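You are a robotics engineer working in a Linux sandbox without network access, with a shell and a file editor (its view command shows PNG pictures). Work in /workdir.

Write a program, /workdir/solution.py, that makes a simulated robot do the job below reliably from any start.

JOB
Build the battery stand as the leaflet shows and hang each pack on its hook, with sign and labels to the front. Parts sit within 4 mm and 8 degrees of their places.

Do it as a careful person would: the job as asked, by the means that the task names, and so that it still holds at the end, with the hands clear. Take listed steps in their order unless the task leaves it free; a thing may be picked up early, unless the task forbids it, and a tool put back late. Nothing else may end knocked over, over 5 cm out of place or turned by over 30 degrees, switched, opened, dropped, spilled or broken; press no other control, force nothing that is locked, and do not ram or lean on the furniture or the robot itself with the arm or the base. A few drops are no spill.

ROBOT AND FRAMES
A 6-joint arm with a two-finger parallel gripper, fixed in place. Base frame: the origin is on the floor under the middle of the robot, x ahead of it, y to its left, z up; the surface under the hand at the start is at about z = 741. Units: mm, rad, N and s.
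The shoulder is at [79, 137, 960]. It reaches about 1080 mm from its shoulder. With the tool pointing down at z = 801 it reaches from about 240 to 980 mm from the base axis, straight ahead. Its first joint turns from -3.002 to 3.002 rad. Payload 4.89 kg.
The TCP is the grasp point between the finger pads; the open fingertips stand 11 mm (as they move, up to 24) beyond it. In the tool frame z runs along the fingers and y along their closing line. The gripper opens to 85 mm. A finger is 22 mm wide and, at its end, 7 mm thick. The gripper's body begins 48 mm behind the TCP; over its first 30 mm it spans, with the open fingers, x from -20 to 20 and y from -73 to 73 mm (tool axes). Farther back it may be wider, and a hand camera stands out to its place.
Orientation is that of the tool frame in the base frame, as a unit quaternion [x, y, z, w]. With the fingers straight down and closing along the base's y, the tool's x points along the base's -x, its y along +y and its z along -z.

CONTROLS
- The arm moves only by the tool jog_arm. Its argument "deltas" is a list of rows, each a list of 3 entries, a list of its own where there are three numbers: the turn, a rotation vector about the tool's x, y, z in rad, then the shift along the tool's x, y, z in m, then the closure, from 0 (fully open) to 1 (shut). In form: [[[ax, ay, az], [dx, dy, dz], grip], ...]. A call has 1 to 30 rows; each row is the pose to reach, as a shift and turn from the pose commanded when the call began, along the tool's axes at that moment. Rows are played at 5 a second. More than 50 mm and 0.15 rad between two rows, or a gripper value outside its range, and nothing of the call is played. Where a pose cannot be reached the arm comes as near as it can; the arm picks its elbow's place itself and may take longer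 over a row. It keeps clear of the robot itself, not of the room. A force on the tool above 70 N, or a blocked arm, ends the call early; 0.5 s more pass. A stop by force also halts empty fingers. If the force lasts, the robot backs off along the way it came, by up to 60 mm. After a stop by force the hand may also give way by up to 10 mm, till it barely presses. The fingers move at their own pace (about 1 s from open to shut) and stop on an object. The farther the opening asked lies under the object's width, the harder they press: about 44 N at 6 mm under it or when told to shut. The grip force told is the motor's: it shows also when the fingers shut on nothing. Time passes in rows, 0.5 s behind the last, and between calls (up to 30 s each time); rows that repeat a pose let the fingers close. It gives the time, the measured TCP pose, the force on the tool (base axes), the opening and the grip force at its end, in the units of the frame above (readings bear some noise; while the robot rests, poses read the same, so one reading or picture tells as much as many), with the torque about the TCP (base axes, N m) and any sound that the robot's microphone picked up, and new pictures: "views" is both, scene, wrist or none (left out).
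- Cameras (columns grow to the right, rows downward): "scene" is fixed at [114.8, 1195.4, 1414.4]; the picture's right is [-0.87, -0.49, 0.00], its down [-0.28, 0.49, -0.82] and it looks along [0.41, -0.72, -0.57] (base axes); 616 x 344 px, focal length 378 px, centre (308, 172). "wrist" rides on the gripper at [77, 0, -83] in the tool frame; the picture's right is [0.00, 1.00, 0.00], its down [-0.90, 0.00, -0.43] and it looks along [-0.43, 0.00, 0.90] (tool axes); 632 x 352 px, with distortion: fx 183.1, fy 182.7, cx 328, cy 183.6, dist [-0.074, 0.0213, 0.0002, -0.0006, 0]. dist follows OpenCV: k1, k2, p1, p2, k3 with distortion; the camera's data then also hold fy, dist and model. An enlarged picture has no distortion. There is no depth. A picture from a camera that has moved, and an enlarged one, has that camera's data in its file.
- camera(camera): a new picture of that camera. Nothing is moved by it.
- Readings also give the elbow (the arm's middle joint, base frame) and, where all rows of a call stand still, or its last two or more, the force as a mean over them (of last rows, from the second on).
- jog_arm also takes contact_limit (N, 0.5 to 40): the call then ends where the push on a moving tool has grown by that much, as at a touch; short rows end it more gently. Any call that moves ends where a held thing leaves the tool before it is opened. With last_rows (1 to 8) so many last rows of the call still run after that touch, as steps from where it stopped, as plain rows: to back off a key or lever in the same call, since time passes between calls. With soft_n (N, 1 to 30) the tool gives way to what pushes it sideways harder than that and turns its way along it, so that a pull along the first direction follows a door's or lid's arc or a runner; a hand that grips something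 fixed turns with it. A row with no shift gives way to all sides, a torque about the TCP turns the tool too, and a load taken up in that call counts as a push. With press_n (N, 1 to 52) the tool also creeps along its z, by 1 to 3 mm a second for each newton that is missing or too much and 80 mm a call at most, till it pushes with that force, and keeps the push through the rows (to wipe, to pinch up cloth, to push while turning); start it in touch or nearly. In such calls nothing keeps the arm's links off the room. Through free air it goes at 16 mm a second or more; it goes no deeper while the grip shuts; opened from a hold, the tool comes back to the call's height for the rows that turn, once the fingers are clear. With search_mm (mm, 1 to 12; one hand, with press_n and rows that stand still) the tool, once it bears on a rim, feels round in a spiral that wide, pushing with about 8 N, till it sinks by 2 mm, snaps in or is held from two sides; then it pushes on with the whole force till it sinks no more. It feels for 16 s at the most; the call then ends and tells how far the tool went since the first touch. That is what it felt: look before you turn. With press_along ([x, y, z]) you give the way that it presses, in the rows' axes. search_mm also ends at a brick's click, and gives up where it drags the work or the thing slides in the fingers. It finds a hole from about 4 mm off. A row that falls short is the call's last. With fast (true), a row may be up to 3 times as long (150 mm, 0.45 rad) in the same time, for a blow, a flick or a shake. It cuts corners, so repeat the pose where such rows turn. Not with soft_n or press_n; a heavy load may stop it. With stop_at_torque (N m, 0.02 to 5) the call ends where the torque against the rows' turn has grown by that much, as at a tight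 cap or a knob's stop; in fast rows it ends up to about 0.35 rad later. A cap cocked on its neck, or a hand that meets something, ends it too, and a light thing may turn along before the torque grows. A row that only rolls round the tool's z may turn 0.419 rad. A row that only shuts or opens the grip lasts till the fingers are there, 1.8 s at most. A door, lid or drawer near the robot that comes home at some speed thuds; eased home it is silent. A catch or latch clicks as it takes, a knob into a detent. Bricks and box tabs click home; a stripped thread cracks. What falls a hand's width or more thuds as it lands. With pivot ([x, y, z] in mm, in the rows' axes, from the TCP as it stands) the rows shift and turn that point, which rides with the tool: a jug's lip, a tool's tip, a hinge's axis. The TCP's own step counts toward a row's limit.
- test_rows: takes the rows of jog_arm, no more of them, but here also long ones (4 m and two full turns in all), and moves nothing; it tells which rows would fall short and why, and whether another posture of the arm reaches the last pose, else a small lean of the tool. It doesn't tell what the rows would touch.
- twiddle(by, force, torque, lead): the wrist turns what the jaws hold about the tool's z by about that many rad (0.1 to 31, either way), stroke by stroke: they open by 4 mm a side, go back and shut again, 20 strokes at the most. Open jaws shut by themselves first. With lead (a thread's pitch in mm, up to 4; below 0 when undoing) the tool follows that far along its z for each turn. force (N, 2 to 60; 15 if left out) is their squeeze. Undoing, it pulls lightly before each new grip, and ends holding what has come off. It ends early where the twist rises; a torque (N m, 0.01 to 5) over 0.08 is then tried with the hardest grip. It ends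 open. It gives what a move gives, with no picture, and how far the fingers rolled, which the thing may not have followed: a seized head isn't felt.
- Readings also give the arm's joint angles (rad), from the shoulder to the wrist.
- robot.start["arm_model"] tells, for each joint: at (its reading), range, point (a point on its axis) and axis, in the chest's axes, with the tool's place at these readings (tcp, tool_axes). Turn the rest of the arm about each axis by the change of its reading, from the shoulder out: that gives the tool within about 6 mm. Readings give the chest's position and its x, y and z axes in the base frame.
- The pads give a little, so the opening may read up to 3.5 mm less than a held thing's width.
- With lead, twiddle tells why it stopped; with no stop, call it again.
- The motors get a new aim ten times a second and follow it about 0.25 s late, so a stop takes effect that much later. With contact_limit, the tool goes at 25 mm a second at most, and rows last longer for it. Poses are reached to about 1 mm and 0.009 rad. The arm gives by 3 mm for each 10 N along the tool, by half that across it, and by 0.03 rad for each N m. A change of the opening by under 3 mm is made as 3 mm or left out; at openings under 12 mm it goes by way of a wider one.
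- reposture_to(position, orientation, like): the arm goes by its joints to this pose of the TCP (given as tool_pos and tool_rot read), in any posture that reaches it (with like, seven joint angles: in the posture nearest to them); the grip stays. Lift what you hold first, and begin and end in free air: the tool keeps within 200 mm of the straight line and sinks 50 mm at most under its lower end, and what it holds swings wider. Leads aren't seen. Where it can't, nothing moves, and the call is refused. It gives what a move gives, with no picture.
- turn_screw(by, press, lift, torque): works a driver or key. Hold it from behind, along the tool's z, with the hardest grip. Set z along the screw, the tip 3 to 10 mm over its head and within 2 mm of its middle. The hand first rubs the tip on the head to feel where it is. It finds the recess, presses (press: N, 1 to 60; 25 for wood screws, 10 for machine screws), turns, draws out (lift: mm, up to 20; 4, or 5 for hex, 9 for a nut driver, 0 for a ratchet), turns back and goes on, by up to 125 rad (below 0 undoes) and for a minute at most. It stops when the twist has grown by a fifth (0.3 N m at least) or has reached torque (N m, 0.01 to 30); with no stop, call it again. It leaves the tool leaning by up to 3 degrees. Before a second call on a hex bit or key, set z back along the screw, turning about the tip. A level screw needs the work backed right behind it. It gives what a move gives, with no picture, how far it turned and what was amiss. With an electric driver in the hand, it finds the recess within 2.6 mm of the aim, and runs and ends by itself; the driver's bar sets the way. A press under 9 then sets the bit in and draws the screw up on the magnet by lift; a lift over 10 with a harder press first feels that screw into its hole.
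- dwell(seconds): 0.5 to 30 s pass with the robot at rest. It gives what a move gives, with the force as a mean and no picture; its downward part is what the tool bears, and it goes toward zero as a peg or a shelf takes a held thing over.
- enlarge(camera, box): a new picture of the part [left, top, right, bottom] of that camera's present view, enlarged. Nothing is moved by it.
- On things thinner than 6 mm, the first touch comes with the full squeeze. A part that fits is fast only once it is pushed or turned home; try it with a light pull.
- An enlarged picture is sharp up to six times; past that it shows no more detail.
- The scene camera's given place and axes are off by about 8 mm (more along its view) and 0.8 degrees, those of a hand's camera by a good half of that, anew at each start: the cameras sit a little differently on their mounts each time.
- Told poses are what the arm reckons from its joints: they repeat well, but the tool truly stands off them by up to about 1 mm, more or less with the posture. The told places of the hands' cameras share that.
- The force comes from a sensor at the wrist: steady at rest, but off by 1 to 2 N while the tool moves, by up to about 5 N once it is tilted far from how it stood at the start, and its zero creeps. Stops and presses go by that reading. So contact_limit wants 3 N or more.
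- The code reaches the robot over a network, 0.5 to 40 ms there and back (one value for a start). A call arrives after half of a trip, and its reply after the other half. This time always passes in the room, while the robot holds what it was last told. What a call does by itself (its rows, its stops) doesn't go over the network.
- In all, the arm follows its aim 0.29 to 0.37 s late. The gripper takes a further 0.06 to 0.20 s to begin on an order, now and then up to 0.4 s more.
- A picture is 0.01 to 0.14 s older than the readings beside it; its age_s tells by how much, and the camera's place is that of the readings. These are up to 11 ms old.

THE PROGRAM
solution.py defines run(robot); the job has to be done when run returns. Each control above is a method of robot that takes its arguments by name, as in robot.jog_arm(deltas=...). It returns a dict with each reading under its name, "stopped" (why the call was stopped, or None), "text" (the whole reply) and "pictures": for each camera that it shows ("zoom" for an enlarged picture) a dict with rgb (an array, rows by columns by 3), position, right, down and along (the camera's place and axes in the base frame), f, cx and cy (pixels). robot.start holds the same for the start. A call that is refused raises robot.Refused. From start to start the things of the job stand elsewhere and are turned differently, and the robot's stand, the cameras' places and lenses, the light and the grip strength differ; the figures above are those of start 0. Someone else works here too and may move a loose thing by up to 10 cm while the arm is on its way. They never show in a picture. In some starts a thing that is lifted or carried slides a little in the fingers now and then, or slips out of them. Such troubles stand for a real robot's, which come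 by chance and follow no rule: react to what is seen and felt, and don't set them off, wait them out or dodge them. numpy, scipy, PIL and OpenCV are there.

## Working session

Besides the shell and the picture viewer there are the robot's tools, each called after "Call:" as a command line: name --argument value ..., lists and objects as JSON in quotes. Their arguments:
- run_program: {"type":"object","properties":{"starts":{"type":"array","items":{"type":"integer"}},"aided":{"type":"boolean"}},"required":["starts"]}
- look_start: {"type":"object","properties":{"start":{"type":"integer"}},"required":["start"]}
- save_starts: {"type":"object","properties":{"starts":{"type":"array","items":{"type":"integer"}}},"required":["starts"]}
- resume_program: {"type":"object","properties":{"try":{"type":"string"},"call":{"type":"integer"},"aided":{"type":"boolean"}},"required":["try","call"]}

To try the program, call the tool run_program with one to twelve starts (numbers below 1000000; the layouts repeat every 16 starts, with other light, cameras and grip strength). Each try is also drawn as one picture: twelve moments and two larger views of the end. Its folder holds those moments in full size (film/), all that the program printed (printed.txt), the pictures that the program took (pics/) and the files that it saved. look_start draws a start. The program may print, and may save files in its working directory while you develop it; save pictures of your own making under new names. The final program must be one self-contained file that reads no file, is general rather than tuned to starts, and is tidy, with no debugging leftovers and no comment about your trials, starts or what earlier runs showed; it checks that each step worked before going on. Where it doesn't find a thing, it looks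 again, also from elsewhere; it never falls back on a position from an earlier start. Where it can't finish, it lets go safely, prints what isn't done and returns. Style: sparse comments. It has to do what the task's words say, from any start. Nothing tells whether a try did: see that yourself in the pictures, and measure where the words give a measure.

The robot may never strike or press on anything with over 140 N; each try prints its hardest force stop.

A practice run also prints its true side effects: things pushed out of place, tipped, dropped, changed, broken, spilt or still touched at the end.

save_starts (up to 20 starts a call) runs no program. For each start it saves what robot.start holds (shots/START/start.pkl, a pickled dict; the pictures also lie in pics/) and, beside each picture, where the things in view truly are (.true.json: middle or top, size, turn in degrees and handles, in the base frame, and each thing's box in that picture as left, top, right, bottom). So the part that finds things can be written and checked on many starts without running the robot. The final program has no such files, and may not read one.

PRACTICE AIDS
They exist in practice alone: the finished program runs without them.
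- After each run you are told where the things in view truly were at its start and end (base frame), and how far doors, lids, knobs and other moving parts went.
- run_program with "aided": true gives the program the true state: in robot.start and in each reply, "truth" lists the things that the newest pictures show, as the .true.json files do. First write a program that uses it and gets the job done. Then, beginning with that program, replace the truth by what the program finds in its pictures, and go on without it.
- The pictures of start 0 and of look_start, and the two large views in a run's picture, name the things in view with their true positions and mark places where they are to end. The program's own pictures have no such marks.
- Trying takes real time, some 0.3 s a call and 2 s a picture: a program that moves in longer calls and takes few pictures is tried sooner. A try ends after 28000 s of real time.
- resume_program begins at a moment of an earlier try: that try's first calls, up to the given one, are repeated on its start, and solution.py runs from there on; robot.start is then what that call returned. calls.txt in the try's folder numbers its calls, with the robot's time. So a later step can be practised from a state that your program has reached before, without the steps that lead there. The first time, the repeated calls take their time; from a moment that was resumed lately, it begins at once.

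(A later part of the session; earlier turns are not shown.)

```bash
cd /workdir && cat src/c_kit.py && cat dev/ed.py && cat dev/log.py
```

```text
# ---------------------------------------------------------------- the kit, at scale 1

HOOK_PLACES = {"orange": -58, "green": 0, "blue": 58}
HOLE = np.array([0, 0, 82])
PEG = [(0, -72, 12.2), (0, -64, 11.7), (0, -48.5, 8), (0, -32.5, 8)]


def pocket(x, y, inner, top):
    a, b = inner
    return ([Box(a + 3, (s * b, s * (b + 3)), (8, top), "wood", frame=shift(x, y)) for s in SIDES]
            + [Box((s * a, s * (a + 3)), b, (8, top), "wood", frame=shift(x, y)) for s in SIDES])


FOOT = Shape([Box(122, 58, (0, 12), "red", 1.3)]
             + [Box(12.3, 12.3, (12, 50), "black", frame=shift(100 * s, 30)) for s in SIDES],
             least=0.48, level=True)
POST = Shape([Box(8, 8, (0, 137), "black")] + [Box(8, (3.4 * s, 8 * s), (137, 175), "black") for s in SIDES],
             least=0.35, pinches=[(axis, 16, (0, 0, z)) for z in (140, 120, 95) for axis in (1, 0)], twin=True)
BAR = Shape([Box(109.2, 3, (0, 22), "white", 0.5)]
            + [Box((109.2 * s, 121 * s), 5.7, (0, 22), "white", 1.0) for s in SIDES]
            + [Box(1.6, 3, (22, 27), "white", frame=shift(x + 12.5 * s))
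               for x in HOOK_PLACES.values() for s in SIDES],
            least=0.3, twin=True,
            pinches=[(1, 6, (x, 0, 18.5)) for x in (0, -29, 29)]
            + [(2, 22, (x, 0, 11)) for x in (-29, 29, -110, 110)])
HOOK = Shape([Box(8, 6.5, (20, 28), "steel", 0.6),
              Box(2, (-4, -50), (6, 10), "steel", 2),
              Box(2, (2, -11), 2, "steel", 2, shift(0, -48.5, 8) @ turn(-X * 13.5 * DEG))]
             + [Box(8, (3.5 * s, 6.5 * s), (0, 20), "steel") for s in SIDES],
             least=0.3, pinches=[(1, 13, (0, 0, 22.5)), (0, 16, (0, 0, 20)), (2, 28, (0, 0, 14))])
SIGN = Shape([Box(108, 3, (20, 68), "yellow", 0.5)]
             + [Box((91.2 * s, 108 * s), 3, (0, 20), "yellow") for s in SIDES]
             + [Box((80 * s, 91.2 * s), 5, (0, 20), "yellow") for s in SIDES],
             least=0.42, marks=[(Box(85, (3 * s, 3 * s), (34, 54)), s < 0) for s in SIDES],
             pinches=[(1, 6, (x, 0, 42)) for x in (0, -29, 29)] + [(2, 48, (x, 0, 44)) for x in (0, -29, 29)])
PACKS = {paint: Shape([Box(24, 1.5, (0, 92), paint, 0.4), Box(23, 8, (0, 60))], least=0.42,
                      pinches=[(1, 3, (18 * s, 0, 74)) for s in SIDES] + [(0, 48, (0, 0, z)) for z in (50, 30)],
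                      marks=[(Box(19, (1.5 * s, 1.5 * s), (63, 72)), s < 0) for s in SIDES]
                      + [(Box(7, (1.5 * s, 1.5 * s), (76, 89)), True) for s in SIDES])
         for paint in HOOK_PLACES}
FRAME_BOARD = Shape([Box(135, 85, (0, 8), "wood", 0.8)] + pocket(0, 0, (108.6, 5.6), 21)
                    + pocket(0, -62, (121.6, 6.4), 14)
                    + pocket(-50, 60, (8.6, 8.6), 36) + pocket(50, 60, (8.6, 8.6), 36), least=0.2, level=True)
HOOK_BOARD = Shape([Box(120, 90, (0, 8), "wood", 0.8), Box(102, (-18, -12), (8, 42), "wood", 0.5)]
                   + [box for x in (-78, 0, 78) for box in pocket(x, 55, (24.6, 8.6), 26)],
                   least=0.2, level=True)

# Where the parts come on their boards.
RACKS = {FRAME_BOARD: [("post", POST, (-50, 60, 8)), ("post", POST, (50, 60, 8)),
                       ("cross bar", BAR, (0, -62, 8)), ("sign", SIGN, (0, 0, 8))],
         HOOK_BOARD: [("hook", HOOK, (x, -15, 22)) for x in (-78, 0, 78)]
         + [(f"{paint} pack", PACKS[paint], (x, 55, 8)) for paint, x in zip(PACKS, (0, 78, -78))]}

LEAFLET = Shape([Box(209, (0, 2), (0, 297), "white", frame=shift(0, -93, 2.5) @ turn(-X * 28 * DEG)),
                 Box(208, (-15, 96), (0, 130)), Box(208, (48, 90), (0, 250))], least=0.35, level=True)
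# The table's outline, and bounds on the wall and its shelf, from the middle of the table.
TABLE_TOP = Shape([], least=0.25, outlines=[line for s in SIDES for line in (
    ((-600, 350 * s, 0), (600, 350 * s, 0), s * Y, "beige"), ((600 * s, -350, 0), (600 * s, 350, 0), s * X, "beige"))])
WALL = Shape([Box(1500, (345, 600), (0, 1200)), Box(1500, (45, 600), (625, 1200))])
TABLE = Shape([Box(2000, 2000, (-50, 0))])
PEDESTAL = Shape([Box((-160, 170), 150, (0, 1000))])
TABLE_HEIGHT = 741

CAMERA = pose((77, 0.5, -83.2), np.array([[0, 1, 0], [-0.9027, 0, -0.4303], [-0.4303, 0, 0.9027]]).T)
OPEN_FINGERS = Shape([], outlines=[line for s in SIDES for line in (
    ((-11, 42.5 * s, -24), (-11, 42.5 * s, 4), -s * Y, "black"),
    ((-5, 42.7 * s, 11), (5, 42.7 * s, 11), -s * Y, "black"),
    ((11, 48.95 * s, -1), (11, 48.95 * s, 5), s * Y, "black"),
    ((10, 43.5 * s, 8.35), (10, 48.5 * s, 8.35), Z, "black"),
    ((16, 9 * s, -51.75), (16, 15 * s, -51.75), Z, "black"))])


def fingertip(width):
    """How far the fingertips stand beyond the TCP at this opening."""
    return np.sqrt(57.15 ** 2 - (width / 2 - 5) ** 2) - 32.7


@functools.lru_cache(maxsize=200)
def gripper(width):
    """The bulk of the hand and its camera at this opening, in the tool's frame."""
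    y, z = width / 2, fingertip(width)
    boxes = [Box(20, 20, (-52, -62)), Box(31, 43, (-60, -80)), Box(40, 43, (-80, -150)),
             Box((-46, 42), 42, (-150, -300)), Box((-56, -30), 19, (-79, -121)),
             Box(18, 23, (-29, -1), frame=CAMERA), Box((30, 75), 15, (-98, -128))]
    for s in SIDES:
        boxes += [Box(11, (s * y, s * (y + 6.5)), (z - 4, z - 38)),
                  Box(7, (s * y, s * (y + 6.5)), (z, z - 4)),
                  Box(8, (s * (y + 6), s * (y + 13)), (z - 10, z - 40)),
                  Box(20, (s * (y + 1), s * (y + 16)), (z - 37, -62)),
                  Box(15, (s * (y + 10), s * (y + 34)), (z - 45, z - 68)),
                  Box(15, (s * 20, s * max(y + 34, 65)), (z - 68, -90))]
    return Solids.of(boxes)
def sub(f,a,b,n=1):
    f='/workdir/src/'+f if '/' not in f else f
    s=open(f).read(); assert s.count(a)>=1,(f,a); assert n==0 or s.count(a)==1,('many',f,a); open(f,'w').write(s.replace(a,b))
def between(f,a,b,new):
    f='/workdir/src/'+f if '/' not in f else f
    s=open(f).read(); i=s.index(a); j=s.index(b,i+1) if b else len(s); open(f,'w').write(s[:i]+new+s[j:])


import pickle, time, traceback
np.set_printoptions(precision=1,suppress=True,linewidth=200)
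NAMES={'post':'forked post','cross bar':'cross bar','sign':'header sign','hook':'display hook','foot':'stand foot',**{c+' pack':'battery pack' for c in PACKS}}
def show(T): return f'{T[:3,3]}{turn_of(T)/DEG}'
def snap(p):
    n=p.name if p.name!='board' else ('fb' if p.shape.size[0]>260 else 'hb')
    return (n,p.T.copy(),p.scale,p.lost)
Plain=Builder
class Builder(Plain):
    def __init__(s,robot):
        super().__init__(robot); s.log=[]; s.events=[]; s.truth=robot.start.get('truth',[]); s.calls=0; s.last={}
        global ME; ME=s
        class Proxy:
            def __getattr__(_,k): return getattr(robot,k)
            def test_rows(_,**k):
                r=robot.test_rows(**k); s.calls+=1
                if 'body' in r['text']: s.say('BARRED',r['text'][-150:])
                return r
        s.robot=Proxy()
    def say(s,*a): print(f'[{s.calls}]',*a)
    def read(s,reply):
        super().read(reply); s.calls=getattr(s,'calls',0)+1; s.last=reply
        if reply['stopped'] and 'as much as was asked' not in reply['stopped']: s.say('STOPPED',reply['stopped'],s.force)
        for k in reply:
            if 'sound' in k or 'heard' in k: s.say('SOUND',k,reply[k])
    def zoom(s,camera,box,most=np.inf):
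        o=s.robot.enlarge(camera=camera,box=[float(v) for v in box]); pic=o['pictures']['zoom']; s.calls+=1
        cover=s.bulk()+(s.held.solids if s.held else Solids())
        x=Shot(pic,s.mounts[camera],cover,most); x.n=len(s.log); x.truth=s.truth=o.get('truth',[])
        s.log.append(dict(camera=camera,pic={k:v for k,v in pic.items() if k!='rgb'},most=most,cover=(cover.frames,cover.halves),truth=s.truth,tool=s.tool.copy(),width=s.width,angles=s.angles,call=s.calls))
        return x
    def err(s,p,shots=None):
        truth=[t for r in s.log[-(shots or 2):] for t in r['truth']]
        ts=[t for t in truth if t['name']==NAMES.get(p.name) or p.name=='board' and 'board' in t['name']]
        if not ts: return ''
        t=min(ts,key=lambda t:norm(p.centre-t['centre'])); e=(p.centre-t['centre'])@p.T[:3,:3]
        return f'ERR {e} yaw {wrap(2*(heading(p.T[:3,0])-t["yaw"]*DEG))/DEG/2:.1f} tilt {np.arccos(min(1,p.T[2,2]))/DEG:.1f}/{t["tilt"]}'+(' BIG' if norm(e)>2.5 else '')
    def event(s,kind,**kw):
        e=dict(kind=kind,first=len(s.log),parts=[snap(p) for p in s.parts],bases=[s.parts.index(p.base) if p.base else None for p in s.parts],mounts={k:m.T.copy() for k,m in s.mounts.items()},held=s.parts.index(s.held) if s.held else None,call=s.calls,tool=s.tool.copy(),width=s.width,**kw)
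        s.events.append(e); s.scores=[]; return e
    def match(s,part,T,shots,room,search=True,**kw):
        r=super().match(part,T,shots,room,search,**kw); getattr(s,'scores',[]).append((part,r[0])); return r
    def measure(s,*parts):
        e=s.event('measure',index=[s.parts.index(p) for p in parts]); T0=[p.T for p in parts]
        r=super().measure(*parts); e['shots']=[[x.n for x in p.shots] for p in parts]; e['after']=[p.T for p in parts]
        for p,T in zip(parts,T0):
            s.say('measure',p.name,'%.2f'%max(v for q,v in s.scores if q is p),'MISSING' if p in r else show(inv(T)@p.T),s.err(p,2*len(parts)),'mark %.2f'%markings(p,p.shots,s.screens(p)) if p.shape.marks else '')
        return r
    def confirm(s,p):
        e=s.event('confirm',index=s.parts.index(p),shots=[x.n for x in p.shots]); T=p.T; r=super().confirm(p); e['after']=p.T
        s.say('confirm',p.name,'%.2f'%s.scores[0][1],show(inv(T)@p.T) if r else 'FAILED',s.err(p)); return r
    def regauge(s):
        p=s.held; e=s.event('regauge',index=s.parts.index(p)); T=p.T; t=time.process_time(); super().regauge(); e['after']=p.T
        s.say('regauge',p.name,show(inv(T)@p.T),s.err(p),'w',s.width,s.last['gripper_force'],'%.1fs'%(time.process_time()-t))
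    def find(s,p):
        s.event('find',index=s.parts.index(p)); s.say('FIND',p.name,p.centre); super().find(p)
    def examine(s,p,lead):
        s.event('examine',index=s.parts.index(p),lead=lead.T); r=super().examine(p,lead)
        s.say('EXAMINE',p.name,lead.centre,'%.2f'%r[0],show(r[1]),s.err(p.placed(r[1]),3)); return r
    def spot(s,part,*a):
        s.event('spot'); r=super().spot(part,*a); s.say('spot',part.name,r and (r.centre,round(r.scale,3),s.err(r,9),'%.2f'%s.match(r,r.T,a[1],slack(r.shape),False)[0])); return r
    def sight_fingers(s):
        s.event('fingers'); r=super().sight_fingers(); m=s.mounts['wrist']; s.say('fingers',show(m.T),'%.2f'%fit(r,{m:leeway(.01)},search=False)); return r
    def calibrate(s,foot,fingers,shots):
        s.event('calibrate',shots=[x.n for x in shots])
        try: super().calibrate(foot,fingers,shots)
        finally: s.say('calibrate',show(s.mounts['wrist'].T),'%.4f'%foot.scale,[t['size'][0]/244 for t in s.truth if t['name']=='stand foot'][:1],s.err(foot),[round(float(v),2) for _,v in s.scores])
    def sight_scene(s,parts):
        s.event('scene'); super().sight_scene(parts); s.say('scene',show(s.mounts['scene'].T))
    def track(s,p):
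        s.event('track',index=s.parts.index(p)); T=p.T; super().track(p); s.say('TRACK',p.name,show(inv(T)@p.T),s.err(p,3))
    def take(s,part,g):
        s.say('take',part.name,show(g.tool),'lean %.0f'%(lean(g.T@g.tool)/DEG)); super().take(part,g); s.say('  took',s.width,s.last['gripper_force'],s.force)
    def lower(s,h):
        r=super().lower(h); s.say('  lower left %.1f'%r,s.force,s.last['moment'],'JAM' if r>3 else ''); return r
    def weigh(s):
        r=super().weigh(); s.weighs.append(r); return r
    weighs=[]
    def hang(s,step,x,z):
        s.weighs=[]; r=super().hang(step,x,z); s.say('  hang',x,z,r or 'MISSED',*[(w-s.weighs[0])@step.place()[:3,:3] for w in s.weighs[1:]]); return r
    def restage(s,p,*a): s.event('restage',index=s.parts.index(p)); s.say('RESTAGE',p.name,p.T[2,:3],apply(inv(s.wall.T),p.centre)); super().restage(p,*a); s.say('  LEFT',p.T[2,:3],apply(inv(s.wall.T),p.centre))
    def shove(s,p): s.say('SHOVE',p.name); super().shove(p)
    def seat(s,p): s.say('  closed',s.width); return super().seat(p)
    def sight_table(s,*a): s.event('table'); super().sight_table(*a); s.say('table',show(s.wall.T),'%.2f'%max(v for _,v in s.scores))
    def put_aside(s): s.say('ASIDE'); super().put_aside()
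    def check(s,step):
        super().check(step); s.say('check',step.part.name,step.checked or 'OFF',(step.part.centre-step.part.placed(step.place()).centre)@s.foot.T[:3,:3])
    def perform(s,step):
        s.say('=====',step.part.name,step.tries,'t',s.last['clock']); super().perform(step)
    def inspect(s):
        s.say('===== inspect'); super().inspect()
plain_run=run
def run(robot):
    try: plain_run(robot)
    except Exception: print('CRASH',traceback.format_exc())
    pickle.dump((ME.log,ME.events),open('data.pkl','wb'))
    print('\n'*3000)
```

```bash
cd /workdir && cat src/h_handler.py src/i_builder.py
```

```text
# ---------------------------------------------------------------- handling

# The part's pose (for a twin, maybe turned round), the tool's pose in it, and the width between the pads.
Grip = collections.namedtuple("Grip", "T tool width")


def pinch_poses(part, pinches, degrees):
    """Rows of rank, width, spot and the tool's pose in the part, in steps all round each pinch."""
    angles = np.arange(0, 360, degrees) * DEG
    for (rank, (axis, width, spot)), angle, side in itertools.product(enumerate(pinches), angles, SIDES):
        y, spot = side * np.eye(3)[axis], np.array(spot) * part.scale
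        z = turn(y * angle)[:3, (axis + 1) % 3]
        yield rank, width * part.scale, spot, pose(spot, np.c_[np.cross(y, z), y, z]) @ shift(z=-fingertip(width))


def tipped(T, spot, G, cant):
    """The pose that the fingers tip a part into if they come at a cant."""
    return T @ pose(spot) @ turn(G[:3, 0] * cant * DEG) @ pose(-spot)


def slenderness(part, T):
    """The part's height at pose T, over the width that it stands on."""
    corners = part.shape.solids.corners()
    heights = corners @ T[2, :3]
    sole = np.ptp(corners[heights < heights.min() + 0.5], axis=0)
    return np.ptp(heights) / max(np.median(sole), 0.1)


class Handler(Surveyor):
    """Grips parts, carries them and puts them down."""
    PAD = np.array(list(itertools.product(range(-10, 11, 4), SIDES, (-2, -3.5, -5, -7, -9, -12, -16, -20))))
    CANTS = (0, -13, 13)

    def __init__(self, robot):
        super().__init__(robot)
        self.failed_grips = []

    def grips(self, part, goal, pinches):
        """Rows of cost, grip and the part's pose once the fingers have closed."""
        starts = [part.T, part.T @ FLIP] if part.shape.twin else [part.T]
        for rank, width, spot, G in pinch_poses(part, pinches, 7.5):
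            for T, cant in itertools.product(starts, self.CANTS[:1] if part.base else self.CANTS):
                start = tipped(T, spot, G, cant)
                a, b = lean(start @ G), lean(goal @ G)
                if a < 65 * DEG and b < 95 * DEG:
                    blind = max(0, spot[0] * G[0, 0])
                    failures = self.failures_near(start @ G) + self.failures_near(goal @ G)
                    cost = a * a + b * b + 0.05 * rank + 0.016 * blind + 0.03 * abs(cant) + 0.7 * failures
                    yield cost, Grip(T, G, width), start

    def plan(self, part, goal, pinches):
        """The best grip for taking the part to the goal, or None."""
        things, best, chosen = self.things(part), np.inf, None
        for cost, grip, start in sorted(self.grips(part, goal, pinches), key=lambda row: row[0]):
            if cost >= best:
                break
            G, touch = self.deepest(part, grip.tool, grip.width, (start, goal), things)
            if touch:
                a, b = (self.chain.joints(T @ G)[5] for T in (start, goal))
                cost += 0.02 * (abs(a) + abs(b) + abs(a - b)) + max(abs(a), abs(b), 2.7) - 2.7 + 8 / touch
                cost += self.chain.joints(shift(z=70) @ goal @ shift(y=-55) @ G) is None
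                if cost < best:
                    best, chosen = cost, grip._replace(tool=inv(grip.T) @ start @ G)
        return chosen

    def failures_near(self, T):
        return sum(norm((T - F)[:3, 3]) < 30 and norm(turn_of(inv(F) @ T)) < 20 * DEG for F in self.failed_grips)

    def deepest(self, part, G, width, places, things):
        """The grip, pushed on as far as there is room at all places, and how much of a pad then touches."""
        if any(gripper(width + 14).moved(T @ G @ shift(z=-11)).gap(things, 2) < 1 for T in places):
            return G, 0
        body = part.shape.solids.moved(np.eye(4), part.scale)
        bulk = gripper(width) + sum((gripper(width + 14).moved(shift(z=-z)) for z in (0, 25, 50, 70)), Solids())
        for depth in np.arange(10, -12, -1.5):
            H = G @ shift(z=depth)
            if (gripper(width + 2).moved(H).gap(body, 2) > 0.5
                    and all(bulk.moved(T @ H).gap(things, 2) > 1 for T in places)):
                pads = self.PAD * (1, width / 2 - 0.3, 1) + Z * fingertip(width)
                touch = body.contain(apply(H, pads)).sum() / 2
                stops = (U for T in places for U in (T @ H, T @ H @ shift(z=-70), shift(z=70) @ T @ H))
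                return H, touch * (touch >= 4 and all(self.clearance(U, things, Solids()) > 8 for U in stops))
        return G, 0

    def take(self, part, grip):
        """Closes the fingers on the part."""
        part.T, G, width = grip.T, grip.tool, grip.width
        self.grip(width + 14)
        self.go(part.T @ G @ shift(z=-70))
        if not self.confirm(part):
            self.relocate(part)
            if norm(part.corners - part.placed(grip.T).corners).max() > 5:
                raise Trouble(f"the {part.name} has moved")
            self.grip(width + 14)
            self.go(part.T @ G @ shift(z=-70))
        T = part.T @ G
        self.failed_grips.append(T)
        self.move(T @ shift(z=-55))
        if not self.move(T @ shift(z=-2), 5, contact_limit=8):
            self.settle(T, 15 * Z)
        elif norm((T - self.tool)[:3, 3]) > 5:
            raise Trouble(f"something is in the way of the {part.name}")
        self.grip(0)
        self.play([self.aim] * 2)
        self.hold = self.seat(part)
        self.held, part.base = part, None
        self.failed_grips.pop()

    def seat(self, part):
        """The part's pose in the closed fingers, by the pinch that the opening tells of."""
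        hold, pads = inv(self.tool) @ part.T, shift(z=fingertip(self.width) - 8)
        options = [(abs(hold[1, axis]), hold[:3, axis] * np.sign(hold[1, axis]), spot)
                   for axis, width, spot in part.shape.pinches
                   if -3.5 < self.width - width * part.scale < 2.5 and abs(hold[1, axis]) > 0.15]
        if self.width < 1 or not options:
            part.lost = True
            raise Trouble(f"the fingers missed the {part.name}")
        _, axis, spot = best_of(options)
        hold = pads @ turn(swing(axis, Y)) @ inv(pads) @ hold
        return shift(y=-apply(hold, np.array(spot) * part.scale)[1]) @ hold

    def lift(self):
        part, start = self.held, self.aim
        if self.move(shift(z=50) @ start, 5, contact_limit=15):
            self.failed_grips.append(start)
            self.move(start, 3, contact_limit=8)
            self.release()
            raise Trouble(f"the {part.name} is caught")

    def regauge(self):
        """Sees how the held part sits in the fingers now: as before, slid down, or turned between them."""
        part, scene, closing = self.held, self.mounts["scene"], self.tool[:3, 1]
        shots = [self.look(part.corners, camera, 20) for camera in self.mounts]
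        for shot in shots:
            shot.cover = self.bulk()
        across = unit(np.cross(Z, closing))
        down = np.cross(across, closing)
        pads = inv(part.T) @ pose(apply(self.tool, Z * (fingertip(self.width) - 10)), np.c_[across, closing, down])
        straight, turned = leeway(0.3, 0.4, 0.7, 0.2, 0.25, 0.2, frame=pads), leeway(1, 0.4, 2, 0.2, 5, 0.2, frame=pads)
        cases = ([(slide, straight, 0.02 * (slide != 0)) for slide in range(-6, 31, 2)]
                 + [(slide, turned, 0.045) for slide in (0, 6, 14, 22)] + [(0, 0.4 * turned, 0.02)])
        fits, others, calibrated = [], self.screens(part), scene.T
        for slide, room, handicap in cases:
            guess = part.placed(pose(slide * down) @ part.T)
            score = fit([(guess, shot) for shot in shots], {guess: room, scene: leeway(1, 1)}, others, trust=0.2)
            fits.append((score - handicap, guess.T))
            scene.T = calibrated
        part.T = best_of(fits)[1]
        self.hold = inv(self.tool) @ part.T

    def lower(self, height):
        """Lowers the held part until it bears on something; returns how far above the height that is."""
        for limit in (5, 9):
            way = max(self.held.T[2, 3] - height, 0)
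            steps = np.r_[np.arange(1.5, min(way, 8), 1.5), np.arange(9, way - 1, 3), way + np.arange(7)]
            stopped = self.play([shift(z=-z) @ self.aim for z in steps], contact_limit=limit)
            left = self.held.T[2, 3] - height
            if not stopped or left < 2.5 or way - left < 9:
                break
        return left

    def release(self):
        """Lets go, backs off and opens the hand."""
        self.held = None
        if self.closure == 1 and self.width > 1:
            self.grip(self.width + 12)
        way_back = (self.aim @ shift(z=-z) for z in (5, 15, 30, 50, 70, 70))
        self.play([self.aim] + [T for T in way_back if self.headroom(T, 0) > 5])
        self.spread()

    def spread(self):
        """Opens the empty hand as far as there is room."""
        things = self.things()
        self.grip(next((w for w in range(85, int(self.width), -10) if gripper(w).moved(self.tool).gap(things) > 3),
                       self.width))


class Rescuer(Handler):
    """Gets a part that lies badly into a pose from which it can be fitted."""

    def free_spots(self, part):
        """Spots on the table with room around them, at a handy distance from the arm."""
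        x, y = np.array([600, 350]) - 90 - 0.4 * part.shape.size.max()
        grid = self.wall.world(list(itertools.product(np.linspace(-x, x, 41), np.linspace(-y, y - 50, 21), [0])))
        grid[:, 2] = self.table.T[2, 3]
        things = self.things(part, self.table)
        low, high = (things.distances(grid + z * Z).min(axis=0) for z in (0, 150))
        merit = np.minimum(low, 130) + 0.2 * high - 0.2 * np.abs(norm((grid - self.chain.points[0])[:, :2]) - 560)
        spots = []
        for spot in grid[np.argsort(-merit)]:
            if len(spots) < 3 and all(norm(spot - other) > 180 for other in spots):
                spots.append(spot)
        return spots

    def rests(self, part):
        """Poses in which the part can be left on the table."""
        things = self.things(part, self.table)
        for Q, yaw, spot in itertools.product(QUARTER_TURNS, (0, 45 * DEG), self.free_spots(part)):
            low = part.placed(Q).solids.corners()[:, 2].min()
            rest = upright(spot, heading(self.wall.T[:3, 0]) + yaw) @ shift(*-part.placed(Q).centre[:2], -low) @ Q
            if slenderness(part, rest) < 40 and part.placed(rest).solids.gap(things) > 15:
                yield rest

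    def workable(self, part, T, cants=(0,), steepest=65):
        """For each grip of a fixed list, whether the arm can use it on the part at pose T."""
        things = self.things(part)
        return np.array([any(lean(U @ G) < steepest * DEG and self.failures_near(U @ G) < 2
                             and self.deepest(part, G, width, [U], things)[1]
                             for U in (tipped(T, spot, G, cant) for cant in cants))
                         for _, width, spot, G in pinch_poses(part, part.shape.pinches, 15)])

    def stages(self, part, goal, pinches):
        """The rests that the part can be taken to, those with the easiest way on to its goal first."""
        first = self.workable(part, part.T, self.CANTS)
        if not (self.held or first.any()):
            return []
        last = sum(self.workable(part, T, steepest=95) for T in ([goal, goal @ FLIP] if part.shape.twin else [goal]))
        last[len(last) * len(pinches) // len(part.shape.pinches):] = 0
        rests = list(self.rests(part))
        able = np.array([last] + [self.workable(part, rest) for rest in rests], float)
        risks = np.array([0] + [slenderness(part, rest) / 8 for rest in rests])
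        costs = dijkstra(1 + 2 / (able @ able.T + 0.01) + risks, indices=0)[1:]
        shared = able[1:] @ (first | bool(self.held))
        return [rests[k] for k in np.argsort(costs + 1 / (shared + 0.01)) if shared[k]]

    def put_down(self, rests):
        """Leaves the held part in the first of these poses that the grip allows."""
        things = self.things()
        for rest in rests:
            T = rest @ inv(self.hold)
            room = self.clearance(T, things, gripper(self.width) + gripper(self.width + 12), 0.15)
            route = room > -2 and self.route(shift(z=35) @ T)
            if route:
                self.go(shift(z=35) @ T, route)
                self.regauge()
                T = shift(z=12) @ rest @ inv(self.hold)
                if not self.move(T, 5, contact_limit=5):
                    self.settle(T, self.hold[:3, 3])
                self.lower(rest[2, 3])
                return self.release()
        raise Trouble(f"there is nowhere to put the {self.held.name}")

    def restage(self, part, goal, pinches):
        """Takes the part one stage nearer to a pose from which it can go to its goal."""
        stages = self.stages(part, goal, pinches)
        for rest in stages:
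            grip = self.plan(part, rest, part.shape.pinches)
            if grip:
                self.take(part, grip)
                self.lift()
                self.regauge()
                return self.put_down([rest] + stages)
        self.shove(part)

    def shoves(self, part):
        """Rows of cost and the tool's poses before and after a push that may make the part easier to grip."""
        things, overhead = self.things(part), Solids.of([Box(60, 60, (40, 300))])
        length = np.eye(3)[part.shape.size.argmax()] * part.shape.size
        for azimuth, far in itertools.product(np.arange(0, 360, 30) * DEG, (25, 50, 80)):
            way = direction(azimuth, 90 * DEG)
            end = part.placed(pose(far * way) @ part.T)
            blocked = sum(part.solids.moved(pose(s * way + 4 * Z)).gap(things) < 0 for s in range(5, far + 1, 5))
            cost = blocked - np.log(1 + self.workable(part, end.T).sum()) - overhead.moved(pose(end.centre)).gap(things) / 40
            for share in (0, -0.3, 0.3):
                tip = part.world(part.shape.centre + share * length)
                while part.solids.distances(tip + np.outer(range(0, 60, 10), Z)).min() < 18:
                    tip = tip - 2 * way
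                for yaw, tilt, roll in itertools.product(range(0, 360, 45), (10, 30, 45, 58), (0, 180)):
                    A = hand(tip, azimuth + yaw * DEG, tilt * DEG) @ turn(Z * roll * DEG) @ shift(z=-fingertip(0))
                    A = shift(z=part.solids.corners()[:, 2].min() + 2 - gripper(0).moved(A).corners()[:, 2].min()) @ A
                    yield cost + abs(share) + tilt / 150 + self.failures_near(A), A, pose((far + 10) * way) @ A

    def shove(self, part):
        """Pushes a part that can't be gripped aside with the closed fingers."""
        before, after, back = self.things(), self.things(part), shift(z=-70)
        self.grip(0)
        for _, A, B in sorted(self.shoves(part), key=lambda row: row[0]):
            if all(gripper(0).moved(T).gap(things, 2) > 1 and self.clearance(T, things, Solids()) > 8
                   for a, b, things in ((A, B, after), (A @ back, A, before), (B, B @ back, after))
                   for T in np.linspace(a, b, 6)):
                self.failed_grips.append(A)
                self.go(A @ back)
                part.lost = True
                if not self.move(A, 5, contact_limit=5):
                    self.move(B, 5, contact_limit=5)
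                    part.T = pose(0.7 * (self.tool - A)[:3, 3]) @ part.T
                return self.release()
        raise Trouble(f"the fingers can't get at the {part.name}")


# ---------------------------------------------------------------- building

class Step:
    """A part, the parts that carry it, and its place on them as a function of their present poses.

    depth: how far it is lowered into them; a pack, which is threaded on, has none."""

    def __init__(self, part, supports, place, depth=0):
        self.part, self.supports, self.place, self.depth = part, supports, place, depth * part.scale
        self.pinches = part.shape.pinches if depth else part.shape.pinches[:2]
        self.checked, self.tries, self.balks = False, 0, 0

    def sits(self, mm, degrees):
        part, goal = self.part, self.place()
        turns = [norm(turn_of(inv(T) @ part.T)) for T in ([goal, goal @ FLIP] if part.shape.twin else [goal])]
        return not part.lost and norm(part.centre - part.placed(goal).centre) < mm and min(turns) < degrees * DEG


def leaflet(foot, parts):
    """The steps in the leaflet's order: posts, cross bar, hooks, packs, sign."""
    posts, (bar,), hooks, (sign,) = ([p for p in parts if p.shape is shape] for shape in (POST, BAR, HOOK, SIGN))
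    packs = [next(p for p in parts if p.shape is shape) for shape in PACKS.values()]

    def facing(at, line):
        return upright(at, heading(line * np.sign(line @ foot.T[:3, 0])))

    def in_forks(z):
        a, b = (post.world((0, 0, 170)) for post in posts)
        return facing((a + b) / 2, b - a) @ shift(z=(z - 170) * foot.scale)

    def on_bar(x):
        return facing(bar.world((0, 0, 22)), bar.T[:3, 0]) @ pose(np.array([x, 0, -20]) * foot.scale)

    def on_peg(hook, spot=PEG[-1] - 3 * Z):
        return facing(hook.world(spot), hook.T[:3, 0]) @ pose(-HOLE * foot.scale)

    sockets = sorted((-100, 100), key=lambda x: -norm(foot.world((x, 30, 0)) - sign.centre))
    place = functools.partial
    return ([Step(post, [foot], place(foot.at, x, 30, 12), 38) for post, x in zip(posts, sockets)]
            + [Step(bar, posts, place(in_forks, 137), 38)]
            + [Step(hook, [bar], place(on_bar, x), 20) for hook, x in zip(hooks, HOOK_PLACES.values())]
            + [Step(pack, [hook], place(on_peg, hook)) for pack, hook in zip(packs, hooks)]
            + [Step(sign, posts, place(in_forks, 159), 16)])


class Builder(Rescuer):
    """Works through the leaflet, checking each step and doing it again where need be."""
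    TRIES = 14
    OFFSETS = [(0, 0), (0, 1), (0, -1), (1, 0), (-1, 0), (1, 1.5), (-1, -1.5), (-1, 1.5), (1, -1.5)]

    def __init__(self, robot):
        super().__init__(robot)
        self.foot, self.steps = None, []

    def pending(self):
        return [step for step in self.steps if not (step.checked and step.sits(12, 20))]

    def pull_out(self, step):
        """Lifts the held part, or draws it off the peg that it hangs on."""
        if step.depth or step.supports[0].solids.distances(step.part.world([HOLE])).min() > 6:
            return self.lift()
        for spot in PEG[2::-1]:
            self.move(step.place(spot) @ inv(self.hold), 3, contact_limit=6)

    def approach(self, step):
        """Brings the held part near its place, and makes sure of how both stand."""
        stops = [shift(z=step.depth + 30)] if step.depth else [shift(0, -55, 120), shift(0, -55, 7)]
        for stop in stops:
            self.go(step.place() @ stop @ inv(self.hold))
            eye = (self.tool @ CAMERA)[:3, 3]
            if not self.confirm(min(step.supports, key=lambda part: norm(part.centre - eye))):
                self.relocate(*step.supports)
                if self.pending()[0] is not step:
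                    raise Trouble("the stand has come apart")
                self.go(step.place() @ stop @ inv(self.hold))
        self.regauge()

    def insert(self, step, x, y):
        """Lowers the held part into its supports; returns whether it went home."""
        goal = step.place() @ shift(1.2 * x, 1.2 * y)
        T = shift(z=step.depth + 3) @ goal @ inv(self.hold)
        self.move(shift(z=12) @ T, 10)
        if not self.move(T, 3, contact_limit=5):
            self.settle(T, self.hold[:3, 3])
            left = self.lower(goal[2, 3])
            if left < 3:
                return True
            if left < step.depth - 6:
                self.regauge()
                if step.sits(step.depth if step.balks else 5, 4):
                    return True
        self.move(shift(z=T[2, 3] + 25 - self.aim[2, 3]) @ self.aim, 5)
        return False

    def hang(self, step, x, z):
        """Threads the held pack onto its peg; returns whether the peg then bears it."""
        poses = [step.place(spot) @ shift(3 * x, 0, 3 * z) @ inv(self.hold) for spot in PEG]
        hole, along = apply(self.hold, HOLE * self.held.scale), step.place()[:3, 1]
        way_back = [self.aim]
        self.move(poses[0], 5)
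        free = self.weigh()
        for T in poses:
            if self.move(T, 3, contact_limit=4) or abs((self.weigh() - free) @ along) > 2:
                break
            self.settle(T, hole)
            way_back.insert(0, T)
        else:
            for _ in range(8):
                self.play([shift(z=-1) @ self.aim])
                if (self.weigh() - free)[2] > 1.2:
                    return True
        for T in way_back:
            self.move(T, 3)
        return False

    def check(self, step):
        part = step.part
        self.locate(*step.supports, part)
        if part.strayed:
            part.T = self.right_way_round(part, part.T, part.shots, 0.03)
        step.checked = step.sits(4, 8)
        if step.checked:
            part.base = step.supports[0] if len(step.supports) == 1 else self.foot

    def put_aside(self):
        step = next(step for step in self.steps if step.part is self.held)
        self.failed_grips.append(step.place() @ inv(self.hold))
        self.put_down(self.stages(step.part, step.place(), step.pinches))

    def perform(self, step):
        part = step.part
        step.balks += self.held is part
        if self.held and (self.held is not part or step.balks % 2 == 0):
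            self.put_aside()
        self.locate(*step.supports)
        if self.pending()[0] is not step:
            raise Trouble("the stand has come apart")
        if not self.held:
            self.locate(part)
            if step.sits(4, 8):
                return self.check(step)
            grip = self.plan(part, step.place(), step.pinches)
            if not grip or self.failures_near(grip.T @ grip.tool) > 1:
                return self.restage(part, step.place(), step.pinches)
            self.take(part, grip)
            self.pull_out(step)
        self.approach(step)
        for offset in self.OFFSETS[:5 + 4 * step.balks]:
            if self.clearance(step.place() @ inv(self.hold), self.things(), gripper(self.width), 0.1) < -1:
                self.put_aside()
                raise Trouble(f"the {part.name} has turned in the fingers")
            if (self.insert if step.depth else self.hang)(step, *offset):
                part.T, part.base, self.held = step.place(), self.foot, None
                self.release()
                return self.check(step)
            self.regauge()
        raise Trouble(f"the {part.name} won't go into its place")

    def inspect(self):
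        """Looks at every part of the finished stand."""
        self.locate(self.foot, *(step.part for step in self.steps))
        for step in self.steps:
            if not step.sits(4, 8):
                self.check(step)

    def build(self):
        for attempt in range(3):
            try:
                self.foot = self.survey()
                break
            except Trouble as trouble:
                if attempt == 2:
                    raise
                print(f"Looking again: {trouble}.")
        self.steps = leaflet(self.foot, self.parts)
        while self.pending():
            step = self.pending()[0]
            step.tries += 1
            if step.tries > self.TRIES:
                raise Trouble(f"the {step.part.name} could not be fitted")
            try:
                self.perform(step)
                if not self.pending():
                    self.inspect()
            except Trouble as trouble:
                print(f"Trying again: {trouble}.")
                if self.closure and not self.held:
                    self.release()

    def stand_clear(self):
        try:
            if self.held:
                self.put_down(self.rests(self.held))
            self.lookout(self.chain.bearing(self.tool[:3, 3]))
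        except Trouble:
            self.release()


def run(robot):
    builder = Builder(robot)
    try:
        builder.build()
        print("The stand is built and the packs hang on their hooks.")
    except (Trouble, robot.Refused) as trouble:
        undone = ", ".join(step.part.name for step in builder.pending()) or "everything"
        print(f"Stopped: {trouble}. Not done: {undone}.")
    builder.stand_clear()
```

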